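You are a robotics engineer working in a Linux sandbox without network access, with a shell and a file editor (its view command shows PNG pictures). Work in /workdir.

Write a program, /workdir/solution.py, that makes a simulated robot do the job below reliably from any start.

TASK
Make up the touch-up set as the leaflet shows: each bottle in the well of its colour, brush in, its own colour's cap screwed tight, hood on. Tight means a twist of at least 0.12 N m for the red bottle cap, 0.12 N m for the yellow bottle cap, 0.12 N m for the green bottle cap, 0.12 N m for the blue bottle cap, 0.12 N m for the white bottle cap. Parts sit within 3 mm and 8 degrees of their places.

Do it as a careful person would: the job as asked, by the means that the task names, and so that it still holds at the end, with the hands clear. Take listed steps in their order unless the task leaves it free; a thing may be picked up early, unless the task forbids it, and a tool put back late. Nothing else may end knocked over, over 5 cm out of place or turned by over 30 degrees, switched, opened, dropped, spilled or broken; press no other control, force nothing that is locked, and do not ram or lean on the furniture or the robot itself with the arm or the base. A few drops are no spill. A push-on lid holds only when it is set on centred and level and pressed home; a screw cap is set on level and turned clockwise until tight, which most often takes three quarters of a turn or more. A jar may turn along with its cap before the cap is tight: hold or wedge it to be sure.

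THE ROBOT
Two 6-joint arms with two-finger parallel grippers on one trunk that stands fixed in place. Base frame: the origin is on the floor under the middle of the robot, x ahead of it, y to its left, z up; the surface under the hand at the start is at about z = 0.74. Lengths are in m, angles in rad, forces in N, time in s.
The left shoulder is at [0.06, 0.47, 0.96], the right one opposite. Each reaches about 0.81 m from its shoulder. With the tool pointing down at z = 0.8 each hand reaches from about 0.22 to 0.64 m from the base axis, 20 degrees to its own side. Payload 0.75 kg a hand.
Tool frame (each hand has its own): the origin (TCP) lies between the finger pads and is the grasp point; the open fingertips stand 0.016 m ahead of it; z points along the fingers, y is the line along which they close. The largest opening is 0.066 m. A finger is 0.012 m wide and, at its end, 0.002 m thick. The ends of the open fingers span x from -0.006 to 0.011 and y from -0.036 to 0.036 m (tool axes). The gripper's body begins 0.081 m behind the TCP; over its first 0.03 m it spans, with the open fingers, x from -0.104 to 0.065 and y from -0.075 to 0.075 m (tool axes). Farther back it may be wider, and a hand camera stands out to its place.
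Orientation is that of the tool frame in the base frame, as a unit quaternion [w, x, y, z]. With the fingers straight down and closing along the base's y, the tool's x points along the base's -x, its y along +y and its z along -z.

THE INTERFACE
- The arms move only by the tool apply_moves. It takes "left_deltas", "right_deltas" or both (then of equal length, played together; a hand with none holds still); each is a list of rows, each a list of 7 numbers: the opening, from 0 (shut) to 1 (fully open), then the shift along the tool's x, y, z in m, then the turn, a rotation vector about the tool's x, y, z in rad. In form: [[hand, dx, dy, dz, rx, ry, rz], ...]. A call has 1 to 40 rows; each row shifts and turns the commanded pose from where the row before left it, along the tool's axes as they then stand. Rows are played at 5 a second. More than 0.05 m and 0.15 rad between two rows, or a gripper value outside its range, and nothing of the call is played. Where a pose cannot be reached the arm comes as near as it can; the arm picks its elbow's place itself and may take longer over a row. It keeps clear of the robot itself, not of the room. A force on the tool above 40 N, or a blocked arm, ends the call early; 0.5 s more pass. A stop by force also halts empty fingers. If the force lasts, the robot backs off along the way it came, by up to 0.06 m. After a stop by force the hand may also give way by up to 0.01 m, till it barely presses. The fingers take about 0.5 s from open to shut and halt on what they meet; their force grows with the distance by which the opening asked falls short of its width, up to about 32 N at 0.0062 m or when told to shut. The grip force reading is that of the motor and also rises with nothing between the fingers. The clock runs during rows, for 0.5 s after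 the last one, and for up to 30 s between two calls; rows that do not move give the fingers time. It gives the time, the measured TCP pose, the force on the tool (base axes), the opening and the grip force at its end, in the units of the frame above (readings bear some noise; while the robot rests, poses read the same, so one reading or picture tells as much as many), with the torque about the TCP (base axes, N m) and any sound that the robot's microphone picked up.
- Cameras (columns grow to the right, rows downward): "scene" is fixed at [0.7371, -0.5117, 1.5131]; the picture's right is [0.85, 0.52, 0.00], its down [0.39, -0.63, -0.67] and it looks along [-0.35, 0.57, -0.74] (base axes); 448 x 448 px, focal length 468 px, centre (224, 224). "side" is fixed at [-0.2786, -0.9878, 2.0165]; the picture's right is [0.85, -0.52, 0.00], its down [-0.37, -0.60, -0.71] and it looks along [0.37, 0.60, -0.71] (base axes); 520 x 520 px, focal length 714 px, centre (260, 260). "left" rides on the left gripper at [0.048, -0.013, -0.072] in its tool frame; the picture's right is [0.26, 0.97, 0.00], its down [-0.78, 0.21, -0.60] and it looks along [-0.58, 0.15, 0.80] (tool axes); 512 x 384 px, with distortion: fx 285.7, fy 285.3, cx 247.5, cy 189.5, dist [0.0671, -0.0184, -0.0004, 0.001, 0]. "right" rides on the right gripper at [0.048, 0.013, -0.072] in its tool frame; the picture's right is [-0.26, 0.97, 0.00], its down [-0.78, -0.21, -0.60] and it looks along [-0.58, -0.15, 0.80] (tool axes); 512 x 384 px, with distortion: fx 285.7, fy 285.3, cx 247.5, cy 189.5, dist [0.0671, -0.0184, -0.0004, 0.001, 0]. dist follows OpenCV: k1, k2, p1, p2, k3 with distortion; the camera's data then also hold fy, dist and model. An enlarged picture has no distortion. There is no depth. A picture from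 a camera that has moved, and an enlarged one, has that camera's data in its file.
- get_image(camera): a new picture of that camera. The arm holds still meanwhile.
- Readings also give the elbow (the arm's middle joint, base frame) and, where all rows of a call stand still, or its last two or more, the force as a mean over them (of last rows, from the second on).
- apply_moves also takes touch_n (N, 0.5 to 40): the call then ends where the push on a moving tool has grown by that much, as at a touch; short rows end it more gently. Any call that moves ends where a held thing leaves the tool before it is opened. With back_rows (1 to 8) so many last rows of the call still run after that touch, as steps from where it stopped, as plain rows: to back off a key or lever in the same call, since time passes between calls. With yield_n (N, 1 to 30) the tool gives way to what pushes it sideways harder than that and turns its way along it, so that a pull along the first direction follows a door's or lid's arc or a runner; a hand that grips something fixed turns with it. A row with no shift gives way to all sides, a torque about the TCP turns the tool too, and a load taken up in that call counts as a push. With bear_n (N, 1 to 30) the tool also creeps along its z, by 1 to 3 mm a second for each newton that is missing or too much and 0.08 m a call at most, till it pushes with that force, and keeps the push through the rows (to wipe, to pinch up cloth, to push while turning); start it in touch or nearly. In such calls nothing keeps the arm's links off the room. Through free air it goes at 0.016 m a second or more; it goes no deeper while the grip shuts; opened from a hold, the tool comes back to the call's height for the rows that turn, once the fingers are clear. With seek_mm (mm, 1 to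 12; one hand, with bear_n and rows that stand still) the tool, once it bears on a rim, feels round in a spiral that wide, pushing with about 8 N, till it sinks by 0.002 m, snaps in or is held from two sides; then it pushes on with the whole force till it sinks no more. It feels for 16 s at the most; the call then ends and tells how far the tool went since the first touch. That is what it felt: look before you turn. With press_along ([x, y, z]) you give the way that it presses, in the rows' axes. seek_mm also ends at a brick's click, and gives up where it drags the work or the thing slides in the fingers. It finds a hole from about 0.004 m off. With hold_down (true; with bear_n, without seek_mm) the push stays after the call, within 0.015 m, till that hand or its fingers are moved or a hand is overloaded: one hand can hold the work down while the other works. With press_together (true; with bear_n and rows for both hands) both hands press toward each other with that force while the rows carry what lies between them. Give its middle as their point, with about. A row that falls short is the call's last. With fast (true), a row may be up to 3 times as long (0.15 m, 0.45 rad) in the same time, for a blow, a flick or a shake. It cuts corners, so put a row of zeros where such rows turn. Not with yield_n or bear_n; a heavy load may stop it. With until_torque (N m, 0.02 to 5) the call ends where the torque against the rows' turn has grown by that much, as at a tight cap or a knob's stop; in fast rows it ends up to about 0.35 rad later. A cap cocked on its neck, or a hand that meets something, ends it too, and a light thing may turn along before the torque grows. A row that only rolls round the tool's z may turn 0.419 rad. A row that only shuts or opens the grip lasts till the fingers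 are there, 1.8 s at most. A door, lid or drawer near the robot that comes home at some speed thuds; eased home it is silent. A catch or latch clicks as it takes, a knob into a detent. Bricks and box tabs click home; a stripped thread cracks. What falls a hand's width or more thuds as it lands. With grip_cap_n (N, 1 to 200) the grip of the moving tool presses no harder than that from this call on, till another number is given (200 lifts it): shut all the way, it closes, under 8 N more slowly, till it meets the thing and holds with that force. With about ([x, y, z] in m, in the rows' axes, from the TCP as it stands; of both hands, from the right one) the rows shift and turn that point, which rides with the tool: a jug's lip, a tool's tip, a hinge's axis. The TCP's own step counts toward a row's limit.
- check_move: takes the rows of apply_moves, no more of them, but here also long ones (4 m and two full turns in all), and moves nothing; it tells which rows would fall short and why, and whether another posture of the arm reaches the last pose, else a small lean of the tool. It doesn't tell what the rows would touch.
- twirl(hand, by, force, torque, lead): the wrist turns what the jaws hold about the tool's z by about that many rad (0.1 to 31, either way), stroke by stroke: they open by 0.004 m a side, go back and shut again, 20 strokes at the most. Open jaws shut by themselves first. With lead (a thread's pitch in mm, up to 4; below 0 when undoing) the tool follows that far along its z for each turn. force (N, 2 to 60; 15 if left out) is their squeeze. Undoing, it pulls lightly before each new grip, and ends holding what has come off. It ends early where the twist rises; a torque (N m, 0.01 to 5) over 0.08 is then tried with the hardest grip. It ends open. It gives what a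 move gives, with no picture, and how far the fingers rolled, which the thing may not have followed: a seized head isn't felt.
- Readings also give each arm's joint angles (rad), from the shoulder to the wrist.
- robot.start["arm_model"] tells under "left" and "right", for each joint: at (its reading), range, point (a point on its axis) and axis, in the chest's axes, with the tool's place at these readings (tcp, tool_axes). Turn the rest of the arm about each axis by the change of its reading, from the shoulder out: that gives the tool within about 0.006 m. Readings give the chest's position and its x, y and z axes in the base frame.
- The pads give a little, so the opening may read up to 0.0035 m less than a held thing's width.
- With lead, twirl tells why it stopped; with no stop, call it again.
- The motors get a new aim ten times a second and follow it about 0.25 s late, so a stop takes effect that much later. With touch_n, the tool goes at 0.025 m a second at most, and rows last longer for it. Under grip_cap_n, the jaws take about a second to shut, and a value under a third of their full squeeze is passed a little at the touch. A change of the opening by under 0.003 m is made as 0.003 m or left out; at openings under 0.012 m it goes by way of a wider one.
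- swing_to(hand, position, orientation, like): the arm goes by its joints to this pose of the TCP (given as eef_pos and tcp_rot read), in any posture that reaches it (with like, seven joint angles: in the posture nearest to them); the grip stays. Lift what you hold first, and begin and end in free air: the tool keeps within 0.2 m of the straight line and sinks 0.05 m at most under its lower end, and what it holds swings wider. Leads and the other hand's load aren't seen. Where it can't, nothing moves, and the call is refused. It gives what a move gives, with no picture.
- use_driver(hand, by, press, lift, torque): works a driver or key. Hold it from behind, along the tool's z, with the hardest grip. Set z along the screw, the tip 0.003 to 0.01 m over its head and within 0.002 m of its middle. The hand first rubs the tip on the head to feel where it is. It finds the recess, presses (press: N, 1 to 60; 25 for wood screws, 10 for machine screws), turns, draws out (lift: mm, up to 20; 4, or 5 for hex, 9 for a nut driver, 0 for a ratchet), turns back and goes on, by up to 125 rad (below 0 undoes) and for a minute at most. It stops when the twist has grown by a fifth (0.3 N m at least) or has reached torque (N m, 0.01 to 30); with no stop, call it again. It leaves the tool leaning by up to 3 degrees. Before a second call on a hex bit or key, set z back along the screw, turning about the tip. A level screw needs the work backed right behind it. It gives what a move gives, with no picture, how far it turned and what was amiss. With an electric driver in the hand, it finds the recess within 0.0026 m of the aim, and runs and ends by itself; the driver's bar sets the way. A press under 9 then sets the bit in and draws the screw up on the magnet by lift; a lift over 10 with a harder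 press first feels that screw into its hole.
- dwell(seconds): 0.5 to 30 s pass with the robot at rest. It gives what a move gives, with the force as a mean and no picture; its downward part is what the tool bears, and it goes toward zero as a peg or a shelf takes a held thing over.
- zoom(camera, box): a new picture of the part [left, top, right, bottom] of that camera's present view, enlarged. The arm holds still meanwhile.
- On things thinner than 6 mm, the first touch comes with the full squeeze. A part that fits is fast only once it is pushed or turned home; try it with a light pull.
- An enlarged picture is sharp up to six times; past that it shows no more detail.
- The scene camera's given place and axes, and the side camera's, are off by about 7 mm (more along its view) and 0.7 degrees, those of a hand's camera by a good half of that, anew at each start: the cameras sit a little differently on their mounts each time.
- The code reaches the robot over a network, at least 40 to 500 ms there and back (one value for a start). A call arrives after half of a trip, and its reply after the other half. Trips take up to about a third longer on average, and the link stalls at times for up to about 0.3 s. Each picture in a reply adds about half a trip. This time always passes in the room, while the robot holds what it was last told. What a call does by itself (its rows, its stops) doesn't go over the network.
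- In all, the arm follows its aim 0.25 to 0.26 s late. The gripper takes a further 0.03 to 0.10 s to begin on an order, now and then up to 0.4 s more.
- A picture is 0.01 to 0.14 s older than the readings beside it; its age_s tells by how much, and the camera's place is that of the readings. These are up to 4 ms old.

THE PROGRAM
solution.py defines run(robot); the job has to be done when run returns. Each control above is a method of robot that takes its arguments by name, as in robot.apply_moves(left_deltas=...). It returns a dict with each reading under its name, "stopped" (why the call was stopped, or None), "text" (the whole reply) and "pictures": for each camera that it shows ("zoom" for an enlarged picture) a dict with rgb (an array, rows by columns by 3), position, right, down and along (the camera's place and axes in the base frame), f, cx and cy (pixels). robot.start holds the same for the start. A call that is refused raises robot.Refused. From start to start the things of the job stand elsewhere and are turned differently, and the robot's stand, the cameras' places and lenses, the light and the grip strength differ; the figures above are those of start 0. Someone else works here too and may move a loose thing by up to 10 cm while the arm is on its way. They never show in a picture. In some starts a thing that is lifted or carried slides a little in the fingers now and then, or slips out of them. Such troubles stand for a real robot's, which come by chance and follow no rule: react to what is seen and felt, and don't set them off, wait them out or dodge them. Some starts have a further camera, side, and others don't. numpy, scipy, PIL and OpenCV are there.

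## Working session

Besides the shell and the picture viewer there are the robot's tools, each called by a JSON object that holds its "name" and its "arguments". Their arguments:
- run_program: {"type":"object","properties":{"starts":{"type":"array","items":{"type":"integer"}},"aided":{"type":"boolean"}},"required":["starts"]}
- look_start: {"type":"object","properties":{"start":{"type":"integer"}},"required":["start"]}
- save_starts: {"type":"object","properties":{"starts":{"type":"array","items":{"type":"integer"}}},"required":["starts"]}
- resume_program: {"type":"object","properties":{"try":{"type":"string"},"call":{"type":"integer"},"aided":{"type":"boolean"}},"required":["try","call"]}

Start 0 reads:
t: 0.0
left_eef_pos: [0.262, 0.1244, 1.0868]
left_tcp_rot: [-0.004, 0.0, 1.0, 0.004]
left_contact_force: [0.0, 0.5, -0.4]
left_wrist_torque: [0.0, 0.02, -0.02]
left_finger_gap: 0.0659
left_gripper_force: 0.0
left_joint angles: [1.042, 0.155, 0.0, 1.285, 0.002, 1.714, 1.04]
left_elbow: [0.1132, 0.3792, 1.247]
right_eef_pos: [0.3341, -0.1168, 1.0332]
right_tcp_rot: [-0.003, -0.001, 1.0, -0.005]
right_contact_force: [-0.4, 0.6, 0.7]
right_wrist_torque: [-0.04, 0.0, 0.04]
right_finger_gap: 0.0659
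right_gripper_force: 0.0
right_joint angles: [0.911, 0.316, 0.0, 1.234, 0.0, 1.606, 0.909]
right_elbow: [0.1522, -0.3522, 1.227]
chest position: [0.0, 0.0001, 0.9598]
chest axes: [[1.0, 0.0004, 0.0], [-0.0004, 1.0, 0.0], [0.0, 0.0, 1.0]]
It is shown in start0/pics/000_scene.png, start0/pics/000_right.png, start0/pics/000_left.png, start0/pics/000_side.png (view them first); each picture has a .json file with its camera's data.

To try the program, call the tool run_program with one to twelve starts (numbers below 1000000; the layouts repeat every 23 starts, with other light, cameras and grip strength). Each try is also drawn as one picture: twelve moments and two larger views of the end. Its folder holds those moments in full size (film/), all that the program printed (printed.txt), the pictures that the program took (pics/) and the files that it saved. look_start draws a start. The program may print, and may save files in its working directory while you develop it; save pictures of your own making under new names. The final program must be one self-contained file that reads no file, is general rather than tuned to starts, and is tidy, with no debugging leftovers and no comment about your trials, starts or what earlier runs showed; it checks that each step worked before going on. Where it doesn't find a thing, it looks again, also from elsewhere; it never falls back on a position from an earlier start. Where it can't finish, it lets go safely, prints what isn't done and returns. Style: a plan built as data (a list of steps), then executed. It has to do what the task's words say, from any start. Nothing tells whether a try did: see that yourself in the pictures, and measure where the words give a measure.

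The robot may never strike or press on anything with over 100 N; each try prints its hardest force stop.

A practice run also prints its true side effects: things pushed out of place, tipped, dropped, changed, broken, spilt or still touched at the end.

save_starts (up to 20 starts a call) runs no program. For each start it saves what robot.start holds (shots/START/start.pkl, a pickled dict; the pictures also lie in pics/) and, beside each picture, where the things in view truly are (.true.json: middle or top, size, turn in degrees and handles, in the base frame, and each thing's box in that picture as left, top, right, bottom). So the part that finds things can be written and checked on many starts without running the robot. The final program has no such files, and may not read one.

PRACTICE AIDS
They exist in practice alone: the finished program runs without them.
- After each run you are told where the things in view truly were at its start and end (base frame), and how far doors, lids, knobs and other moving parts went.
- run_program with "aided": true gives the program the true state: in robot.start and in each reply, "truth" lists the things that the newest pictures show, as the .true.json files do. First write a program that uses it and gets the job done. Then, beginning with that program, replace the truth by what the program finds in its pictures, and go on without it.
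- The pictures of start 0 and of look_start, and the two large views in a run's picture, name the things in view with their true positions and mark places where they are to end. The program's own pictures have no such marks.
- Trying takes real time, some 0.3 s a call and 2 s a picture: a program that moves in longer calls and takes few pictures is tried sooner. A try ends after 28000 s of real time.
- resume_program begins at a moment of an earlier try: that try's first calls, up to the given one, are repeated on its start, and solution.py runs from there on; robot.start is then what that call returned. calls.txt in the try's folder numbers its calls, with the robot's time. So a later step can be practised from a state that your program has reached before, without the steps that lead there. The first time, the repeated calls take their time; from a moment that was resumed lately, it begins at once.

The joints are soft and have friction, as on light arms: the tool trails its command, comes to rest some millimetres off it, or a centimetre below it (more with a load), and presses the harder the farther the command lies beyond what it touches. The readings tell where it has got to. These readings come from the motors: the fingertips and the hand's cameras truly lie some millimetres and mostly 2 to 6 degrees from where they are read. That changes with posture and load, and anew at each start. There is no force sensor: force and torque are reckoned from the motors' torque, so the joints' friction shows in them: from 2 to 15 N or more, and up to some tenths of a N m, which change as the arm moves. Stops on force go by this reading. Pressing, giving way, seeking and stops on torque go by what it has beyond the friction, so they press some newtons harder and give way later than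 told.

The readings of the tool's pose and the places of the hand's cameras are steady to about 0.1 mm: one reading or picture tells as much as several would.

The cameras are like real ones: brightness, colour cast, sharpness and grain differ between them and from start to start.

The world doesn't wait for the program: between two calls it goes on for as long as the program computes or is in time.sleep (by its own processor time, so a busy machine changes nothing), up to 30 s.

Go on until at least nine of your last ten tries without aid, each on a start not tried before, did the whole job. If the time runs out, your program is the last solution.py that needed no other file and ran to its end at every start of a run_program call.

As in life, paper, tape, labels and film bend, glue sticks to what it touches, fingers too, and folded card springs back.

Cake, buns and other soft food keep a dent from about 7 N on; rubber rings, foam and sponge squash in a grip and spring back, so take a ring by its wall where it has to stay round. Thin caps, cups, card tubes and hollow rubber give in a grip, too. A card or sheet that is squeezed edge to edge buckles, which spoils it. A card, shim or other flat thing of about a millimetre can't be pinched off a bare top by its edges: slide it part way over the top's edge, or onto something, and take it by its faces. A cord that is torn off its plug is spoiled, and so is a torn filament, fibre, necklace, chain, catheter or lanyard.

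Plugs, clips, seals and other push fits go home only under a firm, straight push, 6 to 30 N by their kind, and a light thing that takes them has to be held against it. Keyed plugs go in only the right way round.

```bash
cd /workdir; ls -laR . | head -50; cat start0/pics/*.json; nproc; free -g; python3 -c "import cv2, scipy, numpy; print(cv2.__version__, scipy.__version__, numpy.__version__)"
```

```text
.:
total 16
drwxr-xr-x  4 agent agent 4096 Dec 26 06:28 .
drwxr-xr-x 22 root  root  4096 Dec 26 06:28 ..
drwxr-xr-x  2 agent agent 4096 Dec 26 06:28 pics
drwxr-xr-x  3 agent agent 4096 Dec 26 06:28 start0

./pics:
total 8
drwxr-xr-x 2 agent agent 4096 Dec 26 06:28 .
drwxr-xr-x 4 agent agent 4096 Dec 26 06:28 ..

./start0:
total 12
drwxr-xr-x 3 agent agent 4096 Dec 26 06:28 .
drwxr-xr-x 4 agent agent 4096 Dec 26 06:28 ..
drwxr-xr-x 2 agent agent 4096 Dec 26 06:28 pics

./start0/pics:
total 1336
drwxr-xr-x 2 agent agent   4096 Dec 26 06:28 .
drwxr-xr-x 3 agent agent   4096 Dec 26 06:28 ..
-rw-r--r-- 1 agent agent    274 Jan  1  1970 000_left.json
-rw-r--r-- 1 agent agent 311228 Jan  1  1970 000_left.png
-rw-r--r-- 1 agent agent    278 Jan  1  1970 000_right.json
-rw-r--r-- 1 agent agent 312017 Jan  1  1970 000_right.png
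-rw-r--r-- 1 agent agent    198 Jan  1  1970 000_scene.json
-rw-r--r-- 1 agent agent 339519 Jan  1  1970 000_scene.png
-rw-r--r-- 1 agent agent    199 Jan  1  1970 000_side.json
-rw-r--r-- 1 agent agent 373865 Jan  1  1970 000_side.png
{"position": [0.2137, 0.1095, 1.1602], "right": [-0.2575, 0.9662, 0.01], "down": [0.7786, 0.2014, 0.5942], "along": [0.5722, 0.1608, -0.8042], "f": 285.7, "cx": 247.5, "cy": 189.5, "fy": 285.3, "dist": [0.0671, -0.0184, -0.0004, 0.001, 0], "model": "radial", "age_s": 0.127}{"position": [0.2875, -0.1031, 1.1054], "right": [0.2526, 0.9675, -0.0114], "down": [0.7804, -0.1967, 0.5935], "along": [0.572, -0.1587, -0.8048], "f": 285.7, "cx": 247.5, "cy": 189.5, "fy": 285.3, "dist": [0.0671, -0.0184, -0.0004, 0.001, 0], "model": "radial", "age_s": 0.123}{"position": [0.7371, -0.5117, 1.5131], "right": [0.8524, 0.5228, 0.0], "down": [0.3886, -0.6336, -0.6689], "along": [-0.3497, 0.5702, -0.7433], "f": 467.7, "cx": 224.0, "cy": 224.0, "age_s": 0.139}{"position": [-0.2786, -0.9878, 2.0165], "right": [0.853, -0.5219, 0.0], "down": [-0.3698, -0.6045, -0.7055], "along": [0.3682, 0.6019, -0.7087], "f": 714.3, "cx": 260.0, "cy": 260.0, "age_s": 0.123}2
               total        used        free      shared  buff/cache   available
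Mem:               3           0           3           0           0           3
Swap:              0           0           0
4.12.0 1.16.1 2.3.5
```

View /workdir/start0/pics/000_scene.png

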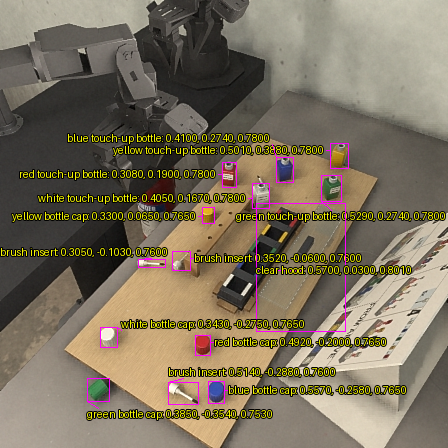

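View /workdir/start0/pics/000_right.png

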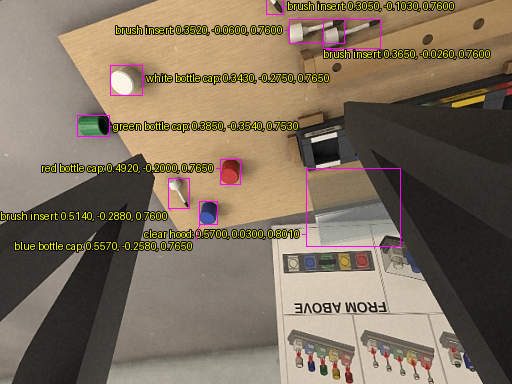

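View /workdir/start0/pics/000_left.png

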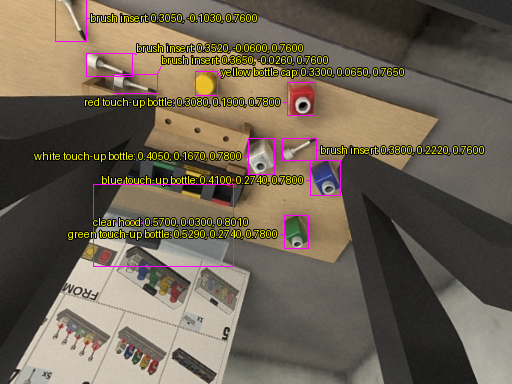

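View /workdir/start0/pics/000_side.png

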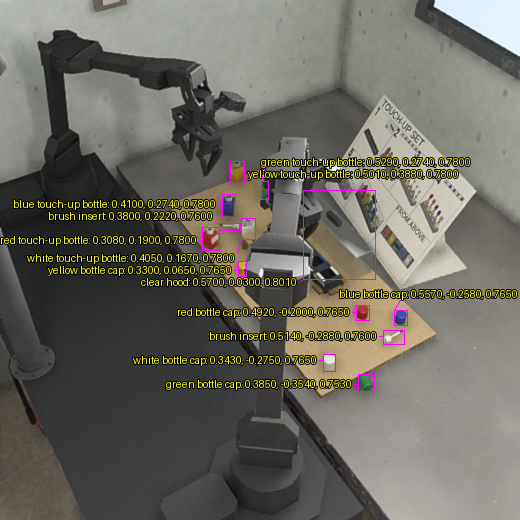

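{"name": "save_starts", "arguments": {"starts": [0,1,2,3,4,5,6,7,8,9,10,11,12,13,14,15,16,17,18,19]}}

```text
shots/0: start.pkl, pics/000_scene.true.json, pics/000_right.true.json, pics/000_left.true.json, pics/000_side.true.json
shots/1: start.pkl, pics/000_scene.true.json, pics/000_right.true.json, pics/000_left.true.json, pics/000_side.true.json
shots/2: start.pkl, pics/000_scene.true.json, pics/000_right.true.json, pics/000_left.true.json, pics/000_side.true.json
shots/3: start.pkl, pics/000_scene.true.json, pics/000_right.true.json, pics/000_left.true.json, pics/000_side.true.json
shots/4: start.pkl, pics/000_scene.true.json, pics/000_right.true.json, pics/000_left.true.json, pics/000_side.true.json
shots/5: start.pkl, pics/000_scene.true.json, pics/000_right.true.json, pics/000_left.true.json, pics/000_side.true.json
shots/6: start.pkl, pics/000_scene.true.json, pics/000_right.true.json, pics/000_left.true.json, pics/000_side.true.json
shots/7: start.pkl, pics/000_scene.true.json, pics/000_right.true.json, pics/000_left.true.json, pics/000_side.true.json
shots/8: start.pkl, pics/000_scene.true.json, pics/000_right.true.json, pics/000_left.true.json, pics/000_side.true.json
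shots/9: start.pkl, pics/000_scene.true.json, pics/000_right.true.json, pics/000_left.true.json, pics/000_side.true.json
shots/10: start.pkl, pics/000_scene.true.json, pics/000_right.true.json, pics/000_left.true.json, pics/000_side.true.json
shots/11: start.pkl, pics/000_scene.true.json, pics/000_right.true.json, pics/000_left.true.json, pics/000_side.true.json
shots/12: start.pkl, pics/000_scene.true.json, pics/000_right.true.json, pics/000_left.true.json, pics/000_side.true.json
shots/13: start.pkl, pics/000_scene.true.json, pics/000_right.true.json, pics/000_left.true.json, pics/000_side.true.json
shots/14: start.pkl, pics/000_scene.true.json, pics/000_right.true.json, pics/000_left.true.json, pics/000_side.true.json
shots/15: start.pkl, pics/000_scene.true.json, pics/000_right.true.json, pics/000_left.true.json, pics/000_side.true.json
shots/16: start.pkl, pics/000_scene.true.json, pics/000_right.true.json, pics/000_left.true.json, pics/000_side.true.json
shots/17: start.pkl, pics/000_scene.true.json, pics/000_right.true.json, pics/000_left.true.json, pics/000_side.true.json
shots/18: start.pkl, pics/000_scene.true.json, pics/000_right.true.json, pics/000_left.true.json, pics/000_side.true.json
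shots/19: start.pkl, pics/000_scene.true.json, pics/000_right.true.json, pics/000_left.true.json, pics/000_side.true.json
```

{"name": "save_starts", "arguments": {"starts": [20,21,22,23,24,25,26,27,28,29,30,31,32,33,34,35,36,37,38,39]}}

```text
shots/20: start.pkl, pics/000_scene.true.json, pics/000_right.true.json, pics/000_left.true.json, pics/000_side.true.json
shots/21: start.pkl, pics/000_scene.true.json, pics/000_right.true.json, pics/000_left.true.json, pics/000_side.true.json
shots/22: start.pkl, pics/000_scene.true.json, pics/000_right.true.json, pics/000_left.true.json, pics/000_side.true.json
shots/23: start.pkl, pics/000_scene.true.json, pics/000_right.true.json, pics/000_left.true.json, pics/000_side.true.json
shots/24: start.pkl, pics/000_scene.true.json, pics/000_right.true.json, pics/000_left.true.json, pics/000_side.true.json
shots/25: start.pkl, pics/000_scene.true.json, pics/000_right.true.json, pics/000_left.true.json, pics/000_side.true.json
shots/26: start.pkl, pics/000_scene.true.json, pics/000_right.true.json, pics/000_left.true.json, pics/000_side.true.json
shots/27: start.pkl, pics/000_scene.true.json, pics/000_right.true.json, pics/000_left.true.json, pics/000_side.true.json
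shots/28: start.pkl, pics/000_scene.true.json, pics/000_right.true.json, pics/000_left.true.json, pics/000_side.true.json
shots/29: start.pkl, pics/000_scene.true.json, pics/000_right.true.json, pics/000_left.true.json, pics/000_side.true.json
shots/30: start.pkl, pics/000_scene.true.json, pics/000_right.true.json, pics/000_left.true.json, pics/000_side.true.json
shots/31: start.pkl, pics/000_scene.true.json, pics/000_right.true.json, pics/000_left.true.json, pics/000_side.true.json
shots/32: start.pkl, pics/000_scene.true.json, pics/000_right.true.json, pics/000_left.true.json, pics/000_side.true.json
shots/33: start.pkl, pics/000_scene.true.json, pics/000_right.true.json, pics/000_left.true.json, pics/000_side.true.json
shots/34: start.pkl, pics/000_scene.true.json, pics/000_right.true.json, pics/000_left.true.json, pics/000_side.true.json
shots/35: start.pkl, pics/000_scene.true.json, pics/000_right.true.json, pics/000_left.true.json, pics/000_side.true.json
shots/36: start.pkl, pics/000_scene.true.json, pics/000_right.true.json, pics/000_left.true.json, pics/000_side.true.json
shots/37: start.pkl, pics/000_scene.true.json, pics/000_right.true.json, pics/000_left.true.json, pics/000_side.true.json
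shots/38: start.pkl, pics/000_scene.true.json, pics/000_right.true.json, pics/000_left.true.json, pics/000_side.true.json
shots/39: start.pkl, pics/000_scene.true.json, pics/000_right.true.json, pics/000_left.true.json, pics/000_side.true.json
```

```bash
cd /workdir; ls -la shots/0 shots/0/pics; python3 -c "
import json
for c in ['scene','left','right','side']:
    d=json.load(open(f'shots/0/pics/000_{c}.true.json'))
    print(c, type(d))
    if isinstance(d,dict):
        for k,v in d.items(): print(k,v)
    else:
        for v in d: print(v)
"
python3 -c "
import pickle
d=pickle.load(open('shots/0/start.pkl','rb'))
for k,v in d.items():
    if k=='pictures':
        for c,p in v.items(): print(c,{a:(b.shape if a=='rgb' else b) for a,b in p.items()})
    else: print(k,repr(v))
"
```

```text
shots/0:
total 2552
drwxr-xr-x  3 agent agent    4096 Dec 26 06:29 .
drwxr-xr-x 42 agent agent    4096 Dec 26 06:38 ..
drwxr-xr-x  2 agent agent    4096 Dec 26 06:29 pics
-rw-r--r--  1 agent agent 2598268 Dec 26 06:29 start.pkl

shots/0/pics:
total 1316
drwxr-xr-x 2 agent agent   4096 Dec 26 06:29 .
drwxr-xr-x 3 agent agent   4096 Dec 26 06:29 ..
-rw-r--r-- 1 agent agent    274 Jan  1  1970 000_left.json
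-rw-r--r-- 1 agent agent 304517 Jan  1  1970 000_left.png
-rw-r--r-- 1 agent agent   2659 Jan  1  1970 000_left.true.json
-rw-r--r-- 1 agent agent    278 Jan  1  1970 000_right.json
-rw-r--r-- 1 agent agent 305882 Jan  1  1970 000_right.png
-rw-r--r-- 1 agent agent   2634 Jan  1  1970 000_right.true.json
-rw-r--r-- 1 agent agent    198 Jan  1  1970 000_scene.json
-rw-r--r-- 1 agent agent 327050 Jan  1  1970 000_scene.png
-rw-r--r-- 1 agent agent   2787 Jan  1  1970 000_scene.true.json
-rw-r--r-- 1 agent agent    199 Jan  1  1970 000_side.json
-rw-r--r-- 1 agent agent 363607 Jan  1  1970 000_side.png
-rw-r--r-- 1 agent agent   2759 Jan  1  1970 000_side.true.json
scene <class 'dict'>
time_s 0.0
things [{'name': 'red touch-up bottle', 'centre': [0.308, 0.19, 0.78], 'size': [0.03, 0.03, 0.057], 'yaw': 20.0, 'tilt': 0, 'foot_top_z': [0.752, 0.809], 'box': [222, 162, 236, 187]}, {'name': 'brush insert', 'centre': [0.365, -0.026, 0.76], 'size': [0.016, 0.016, 0.054], 'yaw': 1.0, 'tilt': 90, 'foot_top_z': [0.752, 0.768]}, {'name': 'yellow touch-up bottle', 'centre': [0.501, 0.388, 0.78], 'size': [0.03, 0.03, 0.057], 'yaw': -88.0, 'tilt': 0, 'foot_top_z': [0.752, 0.809], 'box': [330, 143, 348, 168]}, {'name': 'brush insert', 'centre': [0.38, 0.222, 0.76], 'size': [0.016, 0.016, 0.054], 'yaw': 52.0, 'tilt': 90, 'foot_top_z': [0.752, 0.768]}, {'name': 'green touch-up bottle', 'centre': [0.529, 0.274, 0.78], 'size': [0.03, 0.03, 0.057], 'yaw': 52.0, 'tilt': 0, 'foot_top_z': [0.752, 0.809], 'box': [321, 175, 341, 201]}, {'name': 'brush insert', 'centre': [0.305, -0.103, 0.76], 'size': [0.016, 0.016, 0.054], 'yaw': -63.0, 'tilt': 90, 'foot_top_z': [0.752, 0.768], 'box': [138, 259, 165, 267]}, {'name': 'blue touch-up bottle', 'centre': [0.41, 0.274, 0.78], 'size': [0.03, 0.03, 0.057],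 'yaw': -131.0, 'tilt': 0, 'foot_top_z': [0.752, 0.809], 'box': [276, 157, 293, 182]}, {'name': 'brush insert', 'centre': [0.352, -0.06, 0.76], 'size': [0.016, 0.016, 0.054], 'yaw': -4.0, 'tilt': 90, 'foot_top_z': [0.752, 0.768], 'box': [172, 251, 190, 270]}, {'name': 'white touch-up bottle', 'centre': [0.405, 0.167, 0.78], 'size': [0.03, 0.03, 0.057], 'yaw': 46.0, 'tilt': 0, 'foot_top_z': [0.752, 0.809], 'box': [252, 183, 269, 208]}, {'name': 'brush insert', 'centre': [0.514, -0.288, 0.76], 'size': [0.016, 0.016, 0.054], 'yaw': -89.0, 'tilt': 90, 'foot_top_z': [0.752, 0.768], 'box': [168, 382, 198, 404]}, {'name': 'clear hood', 'centre': [0.57, 0.03, 0.801], 'size': [0.26, 0.056, 0.099], 'yaw': -90.0, 'tilt': 0, 'foot_top_z': [0.752, 0.851], 'box': [256, 203, 345, 331]}, {'name': 'red bottle cap', 'centre': [0.492, -0.2, 0.765], 'size': [0.026, 0.026, 0.027], 'yaw': -3.0, 'tilt': 0, 'foot_top_z': [0.752, 0.779], 'box': [195, 335, 210, 355]}, {'name': 'yellow bottle cap', 'centre': [0.33, 0.065, 0.765], 'size': [0.026, 0.026, 0.027], 'yaw': -80.0, 'tilt': 0, 'foot_top_z': [0.752, 0.779], 'box': [202, 207, 214, 223]}, {'name': 'green bottle cap', 'centre': [0.385, -0.354, 0.753], 'size': [0.026, 0.026, 0.027], 'yaw': -12.0, 'tilt': 90, 'foot_top_z': [0.738, 0.768], 'box': [87, 378, 109, 401]}, {'name': 'blue bottle cap', 'centre': [0.557, -0.258, 0.765], 'size': [0.026, 0.026, 0.027], 'yaw': 135.0, 'tilt': 0, 'foot_top_z': [0.752, 0.779], 'box': [208, 381, 224, 403]}, {'name': 'white bottle cap', 'centre': [0.343, -0.275, 0.765], 'size': [0.026, 0.026, 0.027], 'yaw': 76.0, 'tilt': 0, 'foot_top_z': [0.752, 0.779], 'box': [100, 327, 117, 347]}]
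left <class 'dict'>
time_s 0.0
things [{'name': 'red touch-up bottle', 'centre': [0.308, 0.19, 0.78], 'size': [0.03, 0.03, 0.057], 'yaw': 20.0, 'tilt': 0, 'foot_top_z': [0.752, 0.809], 'box': [287, 82, 315, 115]}, {'name': 'brush insert', 'centre': [0.365, -0.026, 0.76], 'size': [0.016, 0.016, 0.054], 'yaw': 1.0, 'tilt': 90, 'foot_top_z': [0.752, 0.768], 'box': [113, 74, 157, 93]}, {'name': 'yellow touch-up bottle', 'centre': [0.501, 0.388, 0.78], 'size': [0.03, 0.03, 0.057], 'yaw': -88.0, 'tilt': 0, 'foot_top_z': [0.752, 0.809]}, {'name': 'brush insert', 'centre': [0.38, 0.222, 0.76], 'size': [0.016, 0.016, 0.054], 'yaw': 52.0, 'tilt': 90, 'foot_top_z': [0.752, 0.768], 'box': [282, 138, 316, 160]}, {'name': 'green touch-up bottle', 'centre': [0.529, 0.274, 0.78], 'size': [0.03, 0.03, 0.057], 'yaw': 52.0, 'tilt': 0, 'foot_top_z': [0.752, 0.809], 'box': [284, 215, 308, 248]}, {'name': 'brush insert', 'centre': [0.305, -0.103, 0.76], 'size': [0.016, 0.016, 0.054], 'yaw': -63.0, 'tilt': 90, 'foot_top_z': [0.752, 0.768], 'box': [55, -9, 86, 41]}, {'name': 'blue touch-up bottle', 'centre': [0.41, 0.274, 0.78], 'size': [0.03, 0.03, 0.057], 'yaw': -131.0, 'tilt': 0, 'foot_top_z': [0.752, 0.809], 'box': [310, 160, 340, 195]}, {'name': 'brush insert', 'centre': [0.352, -0.06, 0.76], 'size': [0.016, 0.016, 0.054], 'yaw': -4.0, 'tilt': 90, 'foot_top_z': [0.752, 0.768], 'box': [86, 53, 132, 76]}, {'name': 'white touch-up bottle', 'centre': [0.405, 0.167, 0.78], 'size': [0.03, 0.03, 0.057], 'yaw': 46.0, 'tilt': 0, 'foot_top_z': [0.752, 0.809], 'box': [248, 138, 274, 174]}, {'name': 'brush insert', 'centre': [0.514, -0.288, 0.76], 'size': [0.016, 0.016, 0.054], 'yaw': -89.0, 'tilt': 90, 'foot_top_z': [0.752, 0.768]}, {'name': 'clear hood', 'centre': [0.57, 0.03, 0.801], 'size': [0.26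, 0.056, 0.099], 'yaw': -90.0, 'tilt': 0, 'foot_top_z': [0.752, 0.851], 'box': [93, 184, 233, 265]}, {'name': 'red bottle cap', 'centre': [0.492, -0.2, 0.765], 'size': [0.026, 0.026, 0.027], 'yaw': -3.0, 'tilt': 0, 'foot_top_z': [0.752, 0.779]}, {'name': 'yellow bottle cap', 'centre': [0.33, 0.065, 0.765], 'size': [0.026, 0.026, 0.027], 'yaw': -80.0, 'tilt': 0, 'foot_top_z': [0.752, 0.779], 'box': [195, 71, 217, 95]}, {'name': 'green bottle cap', 'centre': [0.385, -0.354, 0.753], 'size': [0.026, 0.026, 0.027], 'yaw': -12.0, 'tilt': 90, 'foot_top_z': [0.738, 0.768]}, {'name': 'blue bottle cap', 'centre': [0.557, -0.258, 0.765], 'size': [0.026, 0.026, 0.027], 'yaw': 135.0, 'tilt': 0, 'foot_top_z': [0.752, 0.779]}, {'name': 'white bottle cap', 'centre': [0.343, -0.275, 0.765], 'size': [0.026, 0.026, 0.027], 'yaw': 76.0, 'tilt': 0, 'foot_top_z': [0.752, 0.779]}]
right <class 'dict'>
time_s 0.0
things [{'name': 'red touch-up bottle', 'centre': [0.308, 0.19, 0.78], 'size': [0.03, 0.03, 0.057], 'yaw': 20.0, 'tilt': 0, 'foot_top_z': [0.752, 0.809]}, {'name': 'brush insert', 'centre': [0.365, -0.026, 0.76], 'size': [0.016, 0.016, 0.054], 'yaw': 1.0, 'tilt': 90, 'foot_top_z': [0.752, 0.768], 'box': [323, 19, 380, 48]}, {'name': 'yellow touch-up bottle', 'centre': [0.501, 0.388, 0.78], 'size': [0.03, 0.03, 0.057], 'yaw': -88.0, 'tilt': 0, 'foot_top_z': [0.752, 0.809]}, {'name': 'brush insert', 'centre': [0.38, 0.222, 0.76], 'size': [0.016, 0.016, 0.054], 'yaw': 52.0, 'tilt': 90, 'foot_top_z': [0.752, 0.768]}, {'name': 'green touch-up bottle', 'centre': [0.529, 0.274, 0.78], 'size': [0.03, 0.03, 0.057], 'yaw': 52.0, 'tilt': 0, 'foot_top_z': [0.752, 0.809]}, {'name': 'brush insert', 'centre': [0.305, -0.103, 0.76], 'size': [0.016, 0.016, 0.054], 'yaw': -63.0, 'tilt': 90, 'foot_top_z':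 [0.752, 0.768], 'box': [266, -6, 283, 14]}, {'name': 'blue touch-up bottle', 'centre': [0.41, 0.274, 0.78], 'size': [0.03, 0.03, 0.057], 'yaw': -131.0, 'tilt': 0, 'foot_top_z': [0.752, 0.809]}, {'name': 'brush insert', 'centre': [0.352, -0.06, 0.76], 'size': [0.016, 0.016, 0.054], 'yaw': -4.0, 'tilt': 90, 'foot_top_z': [0.752, 0.768], 'box': [289, 19, 344, 43]}, {'name': 'white touch-up bottle', 'centre': [0.405, 0.167, 0.78], 'size': [0.03, 0.03, 0.057], 'yaw': 46.0, 'tilt': 0, 'foot_top_z': [0.752, 0.809]}, {'name': 'brush insert', 'centre': [0.514, -0.288, 0.76], 'size': [0.016, 0.016, 0.054], 'yaw': -89.0, 'tilt': 90, 'foot_top_z': [0.752, 0.768], 'box': [168, 178, 189, 208]}, {'name': 'clear hood', 'centre': [0.57, 0.03, 0.801], 'size': [0.26, 0.056, 0.099], 'yaw': -90.0, 'tilt': 0, 'foot_top_z': [0.752, 0.851], 'box': [306, 168, 400, 246]}, {'name': 'red bottle cap', 'centre': [0.492, -0.2, 0.765], 'size': [0.026, 0.026, 0.027], 'yaw': -3.0, 'tilt': 0, 'foot_top_z': [0.752, 0.779], 'box': [220, 159, 240, 184]}, {'name': 'yellow bottle cap', 'centre': [0.33, 0.065, 0.765], 'size': [0.026, 0.026, 0.027], 'yaw': -80.0, 'tilt': 0, 'foot_top_z': [0.752, 0.779]}, {'name': 'green bottle cap', 'centre': [0.385, -0.354, 0.753], 'size': [0.026, 0.026, 0.027], 'yaw': -12.0, 'tilt': 90, 'foot_top_z': [0.738, 0.768], 'box': [77, 115, 109, 136]}, {'name': 'blue bottle cap', 'centre': [0.557, -0.258, 0.765], 'size': [0.026, 0.026, 0.027], 'yaw': 135.0, 'tilt': 0, 'foot_top_z': [0.752, 0.779], 'box': [199, 201, 217, 224]}, {'name': 'white bottle cap', 'centre': [0.343, -0.275, 0.765], 'size': [0.026, 0.026, 0.027], 'yaw': 76.0, 'tilt': 0, 'foot_top_z': [0.752, 0.779], 'box': [110, 65, 142, 95]}]
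side <class 'dict'>
time_s 0.0
things [{'name': 'red touch-up bottle', 'centre': [0.308, 0.19, 0.78], 'size': [0.03, 0.03, 0.057], 'yaw': 20.0, 'tilt': 0, 'foot_top_z': [0.752, 0.809], 'box': [202, 227, 219, 250]}, {'name': 'brush insert', 'centre': [0.365, -0.026, 0.76], 'size': [0.016, 0.016, 0.054], 'yaw': 1.0, 'tilt': 90, 'foot_top_z': [0.752, 0.768]}, {'name': 'yellow touch-up bottle', 'centre': [0.501, 0.388, 0.78], 'size': [0.03, 0.03, 0.057], 'yaw': -88.0, 'tilt': 0, 'foot_top_z': [0.752, 0.809], 'box': [230, 161, 244, 183]}, {'name': 'brush insert', 'centre': [0.38, 0.222, 0.76], 'size': [0.016, 0.016, 0.054], 'yaw': 52.0, 'tilt': 90, 'foot_top_z': [0.752, 0.768], 'box': [219, 223, 240, 230]}, {'name': 'green touch-up bottle', 'centre': [0.529, 0.274, 0.78], 'size': [0.03, 0.03, 0.057], 'yaw': 52.0, 'tilt': 0, 'foot_top_z': [0.752, 0.809], 'box': [261, 181, 268, 199]}, {'name': 'brush insert', 'centre': [0.305, -0.103, 0.76], 'size': [0.016, 0.016, 0.054], 'yaw': -63.0, 'tilt': 90, 'foot_top_z': [0.752, 0.768]}, {'name': 'blue touch-up bottle', 'centre': [0.41, 0.274, 0.78], 'size': [0.03, 0.03, 0.057], 'yaw': -131.0, 'tilt': 0, 'foot_top_z': [0.752, 0.809], 'box': [222, 194, 235, 217]}, {'name': 'brush insert', 'centre': [0.352, -0.06, 0.76], 'size': [0.016, 0.016, 0.054], 'yaw': -4.0, 'tilt': 90, 'foot_top_z': [0.752, 0.768]}, {'name': 'white touch-up bottle', 'centre': [0.405, 0.167, 0.78], 'size': [0.03, 0.03, 0.057], 'yaw': 46.0, 'tilt': 0, 'foot_top_z': [0.752, 0.809], 'box': [241, 218, 255, 239]}, {'name': 'brush insert', 'centre': [0.514, -0.288, 0.76], 'size': [0.016, 0.016, 0.054], 'yaw': -89.0, 'tilt': 90, 'foot_top_z': [0.752, 0.768], 'box': [383, 330, 404, 344]}, {'name': 'clear hood', 'centre': [0.57, 0.03, 0.801], 'size': [0.26, 0.056, 0.099], 'yaw':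 -90.0, 'tilt': 0, 'foot_top_z': [0.752, 0.851], 'box': [304, 190, 374, 279]}, {'name': 'red bottle cap', 'centre': [0.492, -0.2, 0.765], 'size': [0.026, 0.026, 0.027], 'yaw': -3.0, 'tilt': 0, 'foot_top_z': [0.752, 0.779], 'box': [356, 305, 369, 320]}, {'name': 'yellow bottle cap', 'centre': [0.33, 0.065, 0.765], 'size': [0.026, 0.026, 0.027], 'yaw': -80.0, 'tilt': 0, 'foot_top_z': [0.752, 0.779], 'box': [238, 261, 246, 276]}, {'name': 'green bottle cap', 'centre': [0.385, -0.354, 0.753], 'size': [0.026, 0.026, 0.027], 'yaw': -12.0, 'tilt': 90, 'foot_top_z': [0.738, 0.768], 'box': [358, 374, 374, 391]}, {'name': 'blue bottle cap', 'centre': [0.557, -0.258, 0.765], 'size': [0.026, 0.026, 0.027], 'yaw': 135.0, 'tilt': 0, 'foot_top_z': [0.752, 0.779], 'box': [394, 310, 407, 325]}, {'name': 'white bottle cap', 'centre': [0.343, -0.275, 0.765], 'size': [0.026, 0.026, 0.027], 'yaw': 76.0, 'tilt': 0, 'foot_top_z': [0.752, 0.779], 'box': [323, 354, 335, 371]}]
stopped None
text 't: 0.0\nleft_eef_pos: [0.262, 0.1244, 1.0868]\nleft_tcp_rot: [-0.004, 0.0, 1.0, 0.004]\nleft_contact_force: [0.0, 0.5, -0.4]\nleft_wrist_torque: [0.0, 0.02, -0.02]\nleft_finger_gap: 0.0659\nleft_gripper_force: 0.0\nleft_joint angles: [1.042, 0.155, 0.0, 1.285, 0.002, 1.714, 1.04]\nleft_elbow: [0.1132, 0.3792, 1.247]\nright_eef_pos: [0.3341, -0.1168, 1.0332]\nright_tcp_rot: [-0.003, -0.001, 1.0, -0.005]\nright_contact_force: [-0.4, 0.6, 0.7]\nright_wrist_torque: [-0.04, 0.0, 0.04]\nright_finger_gap: 0.0659\nright_gripper_force: 0.0\nright_joint angles: [0.911, 0.316, 0.0, 1.234, 0.0, 1.606, 0.909]\nright_elbow: [0.1522, -0.3522, 1.227]\nchest position: [0.0, 0.0001, 0.9598]\nchest axes: [[1.0, 0.0004, 0.0], [-0.0004, 1.0, 0.0], [0.0, 0.0, 1.0]]'
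t 0.0
left_eef_pos [0.262, 0.1244, 1.0868]
left_tcp_rot [-0.004, 0.0, 1.0, 0.004]
left_contact_force [0.0, 0.5, -0.4]
left_wrist_torque [0.0, 0.02, -0.02]
left_finger_gap 0.0659
left_gripper_force 0.0
left_joint angles [1.042, 0.155, 0.0, 1.285, 0.002, 1.714, 1.04]
left_elbow [0.1132, 0.3792, 1.247]
right_eef_pos [0.3341, -0.1168, 1.0332]
right_tcp_rot [-0.003, -0.001, 1.0, -0.005]
right_contact_force [-0.4, 0.6, 0.7]
right_wrist_torque [-0.04, 0.0, 0.04]
right_finger_gap 0.0659
right_gripper_force 0.0
right_joint angles [0.911, 0.316, 0.0, 1.234, 0.0, 1.606, 0.909]
right_elbow [0.1522, -0.3522, 1.227]
chest position [0.0, 0.0001, 0.9598]
chest axes [[1.0, 0.0004, 0.0], [-0.0004, 1.0, 0.0], [0.0, 0.0, 1.0]]
scene {'position': array([ 0.7371, -0.5117,  1.5131]), 'right': array([0.8524, 0.5228, 0.    ]), 'down': array([ 0.3886, -0.6336, -0.6689]), 'along': array([-0.3497,  0.5702, -0.7433]), 'f': 467.7, 'cx': 224.0, 'cy': 224.0, 'age_s': 0.139, 'rgb': (448, 448, 3)}
right {'position': array([ 0.2875, -0.1031,  1.1054]), 'right': array([ 0.2526,  0.9675, -0.0114]), 'down': array([ 0.7804, -0.1967,  0.5935]), 'along': array([ 0.572 , -0.1587, -0.8048]), 'f': 285.7, 'cx': 247.5, 'cy': 189.5, 'fy': 285.3, 'dist': array([ 0.0671, -0.0184, -0.0004,  0.001 ,  0.    ]), 'model': 'radial', 'age_s': 0.123, 'rgb': (384, 512, 3)}
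left {'position': array([0.2137, 0.1095, 1.1602]), 'right': array([-0.2575,  0.9662,  0.01  ]), 'down': array([0.7786, 0.2014, 0.5942]), 'along': array([ 0.5722,  0.1608, -0.8042]), 'f': 285.7, 'cx': 247.5, 'cy': 189.5, 'fy': 285.3, 'dist': array([ 0.0671, -0.0184, -0.0004,  0.001 ,  0.    ]), 'model': 'radial', 'age_s': 0.127, 'rgb': (384, 512, 3)}
side {'position': array([-0.2786, -0.9878,  2.0165]), 'right': array([ 0.853 , -0.5219,  0.    ]), 'down': array([-0.3698, -0.6045, -0.7055]), 'along': array([ 0.3682,  0.6019, -0.7087]), 'f': 714.3, 'cx': 260.0, 'cy': 260.0, 'age_s': 0.123, 'rgb': (520, 520, 3)}
arm_model {'left': {'at': [1.04161, 0.15533, 0.0, 1.28386, 0.00175, 1.71339, 1.04057], 'range': [[-3.05433, 3.05433], [-1.81514, 1.22173], [0.0, 0.0], [0.03491, 3.10669], [-3.05433, 3.05433], [-1.8326, 2.19911], [-3.05433, 3.05433]], 'point': [[0.06, 0.47, -0.048], [0.06, 0.47, 0.0], [0.06, 0.47, 0.0], [0.1131, 0.3791, 0.2872], [0.2132, 0.208, 0.3134], [0.2633, 0.1224, 0.3265], [0.2626, 0.1233, 0.2218]], 'axis': [[0.0, 0.0, -1.0], [0.8632, 0.5049, 0.0], [0.0, 0.0, 0.0], [0.8632, 0.5049, 0.0], [-0.5005, 0.8557, -0.1311], [0.8633, 0.5047, -0.0017], [0.007, -0.0087, 0.9999]], 'slides': [False, False, False, False, False, False, False], 'tcp': [0.262, 0.1242, 0.1268], 'tool_axes': [[-1.0, 0.0004, 0.0063], [0.0004, 1.0, 0.0087], [-0.0063, 0.0087, -0.9999]]}, 'right': {'at': [0.91089, 0.31538, 0.0, 1.23465, 0.00052, 1.60483, 0.90844], 'range': [[-3.05433, 3.05433], [-1.81514, 1.22173], [0.0, 0.0], [0.03491, 3.10669], [-3.05433, 3.05433], [-1.8326, 2.19911], [-3.05433, 3.05433]], 'point': [[0.06, -0.47, -0.0481], [0.06, -0.47, 0.0], [0.06, -0.47, 0.0], [0.1517, -0.3518, 0.2667], [0.2743, -0.1938, 0.2709], [0.3356, -0.1148, 0.273], [0.3347, -0.1159, 0.1683]], 'axis': [[0.0,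 0.0, 1.0], [-0.7901, 0.613, 0.0], [0.0, 0.0, 0.0], [-0.7901, 0.613, 0.0], [0.6129, 0.7899, 0.0209], [-0.7901, 0.613, 0.0004], [-0.0084, -0.0102, -0.9999]], 'slides': [False, False, False, False, False, False, False], 'tcp': [0.334, -0.1168, 0.0733], 'tool_axes': [[-1.0, -0.0016, 0.0077], [-0.0017, 0.9999, -0.0101], [-0.0076, -0.0101, -0.9999]]}}
```

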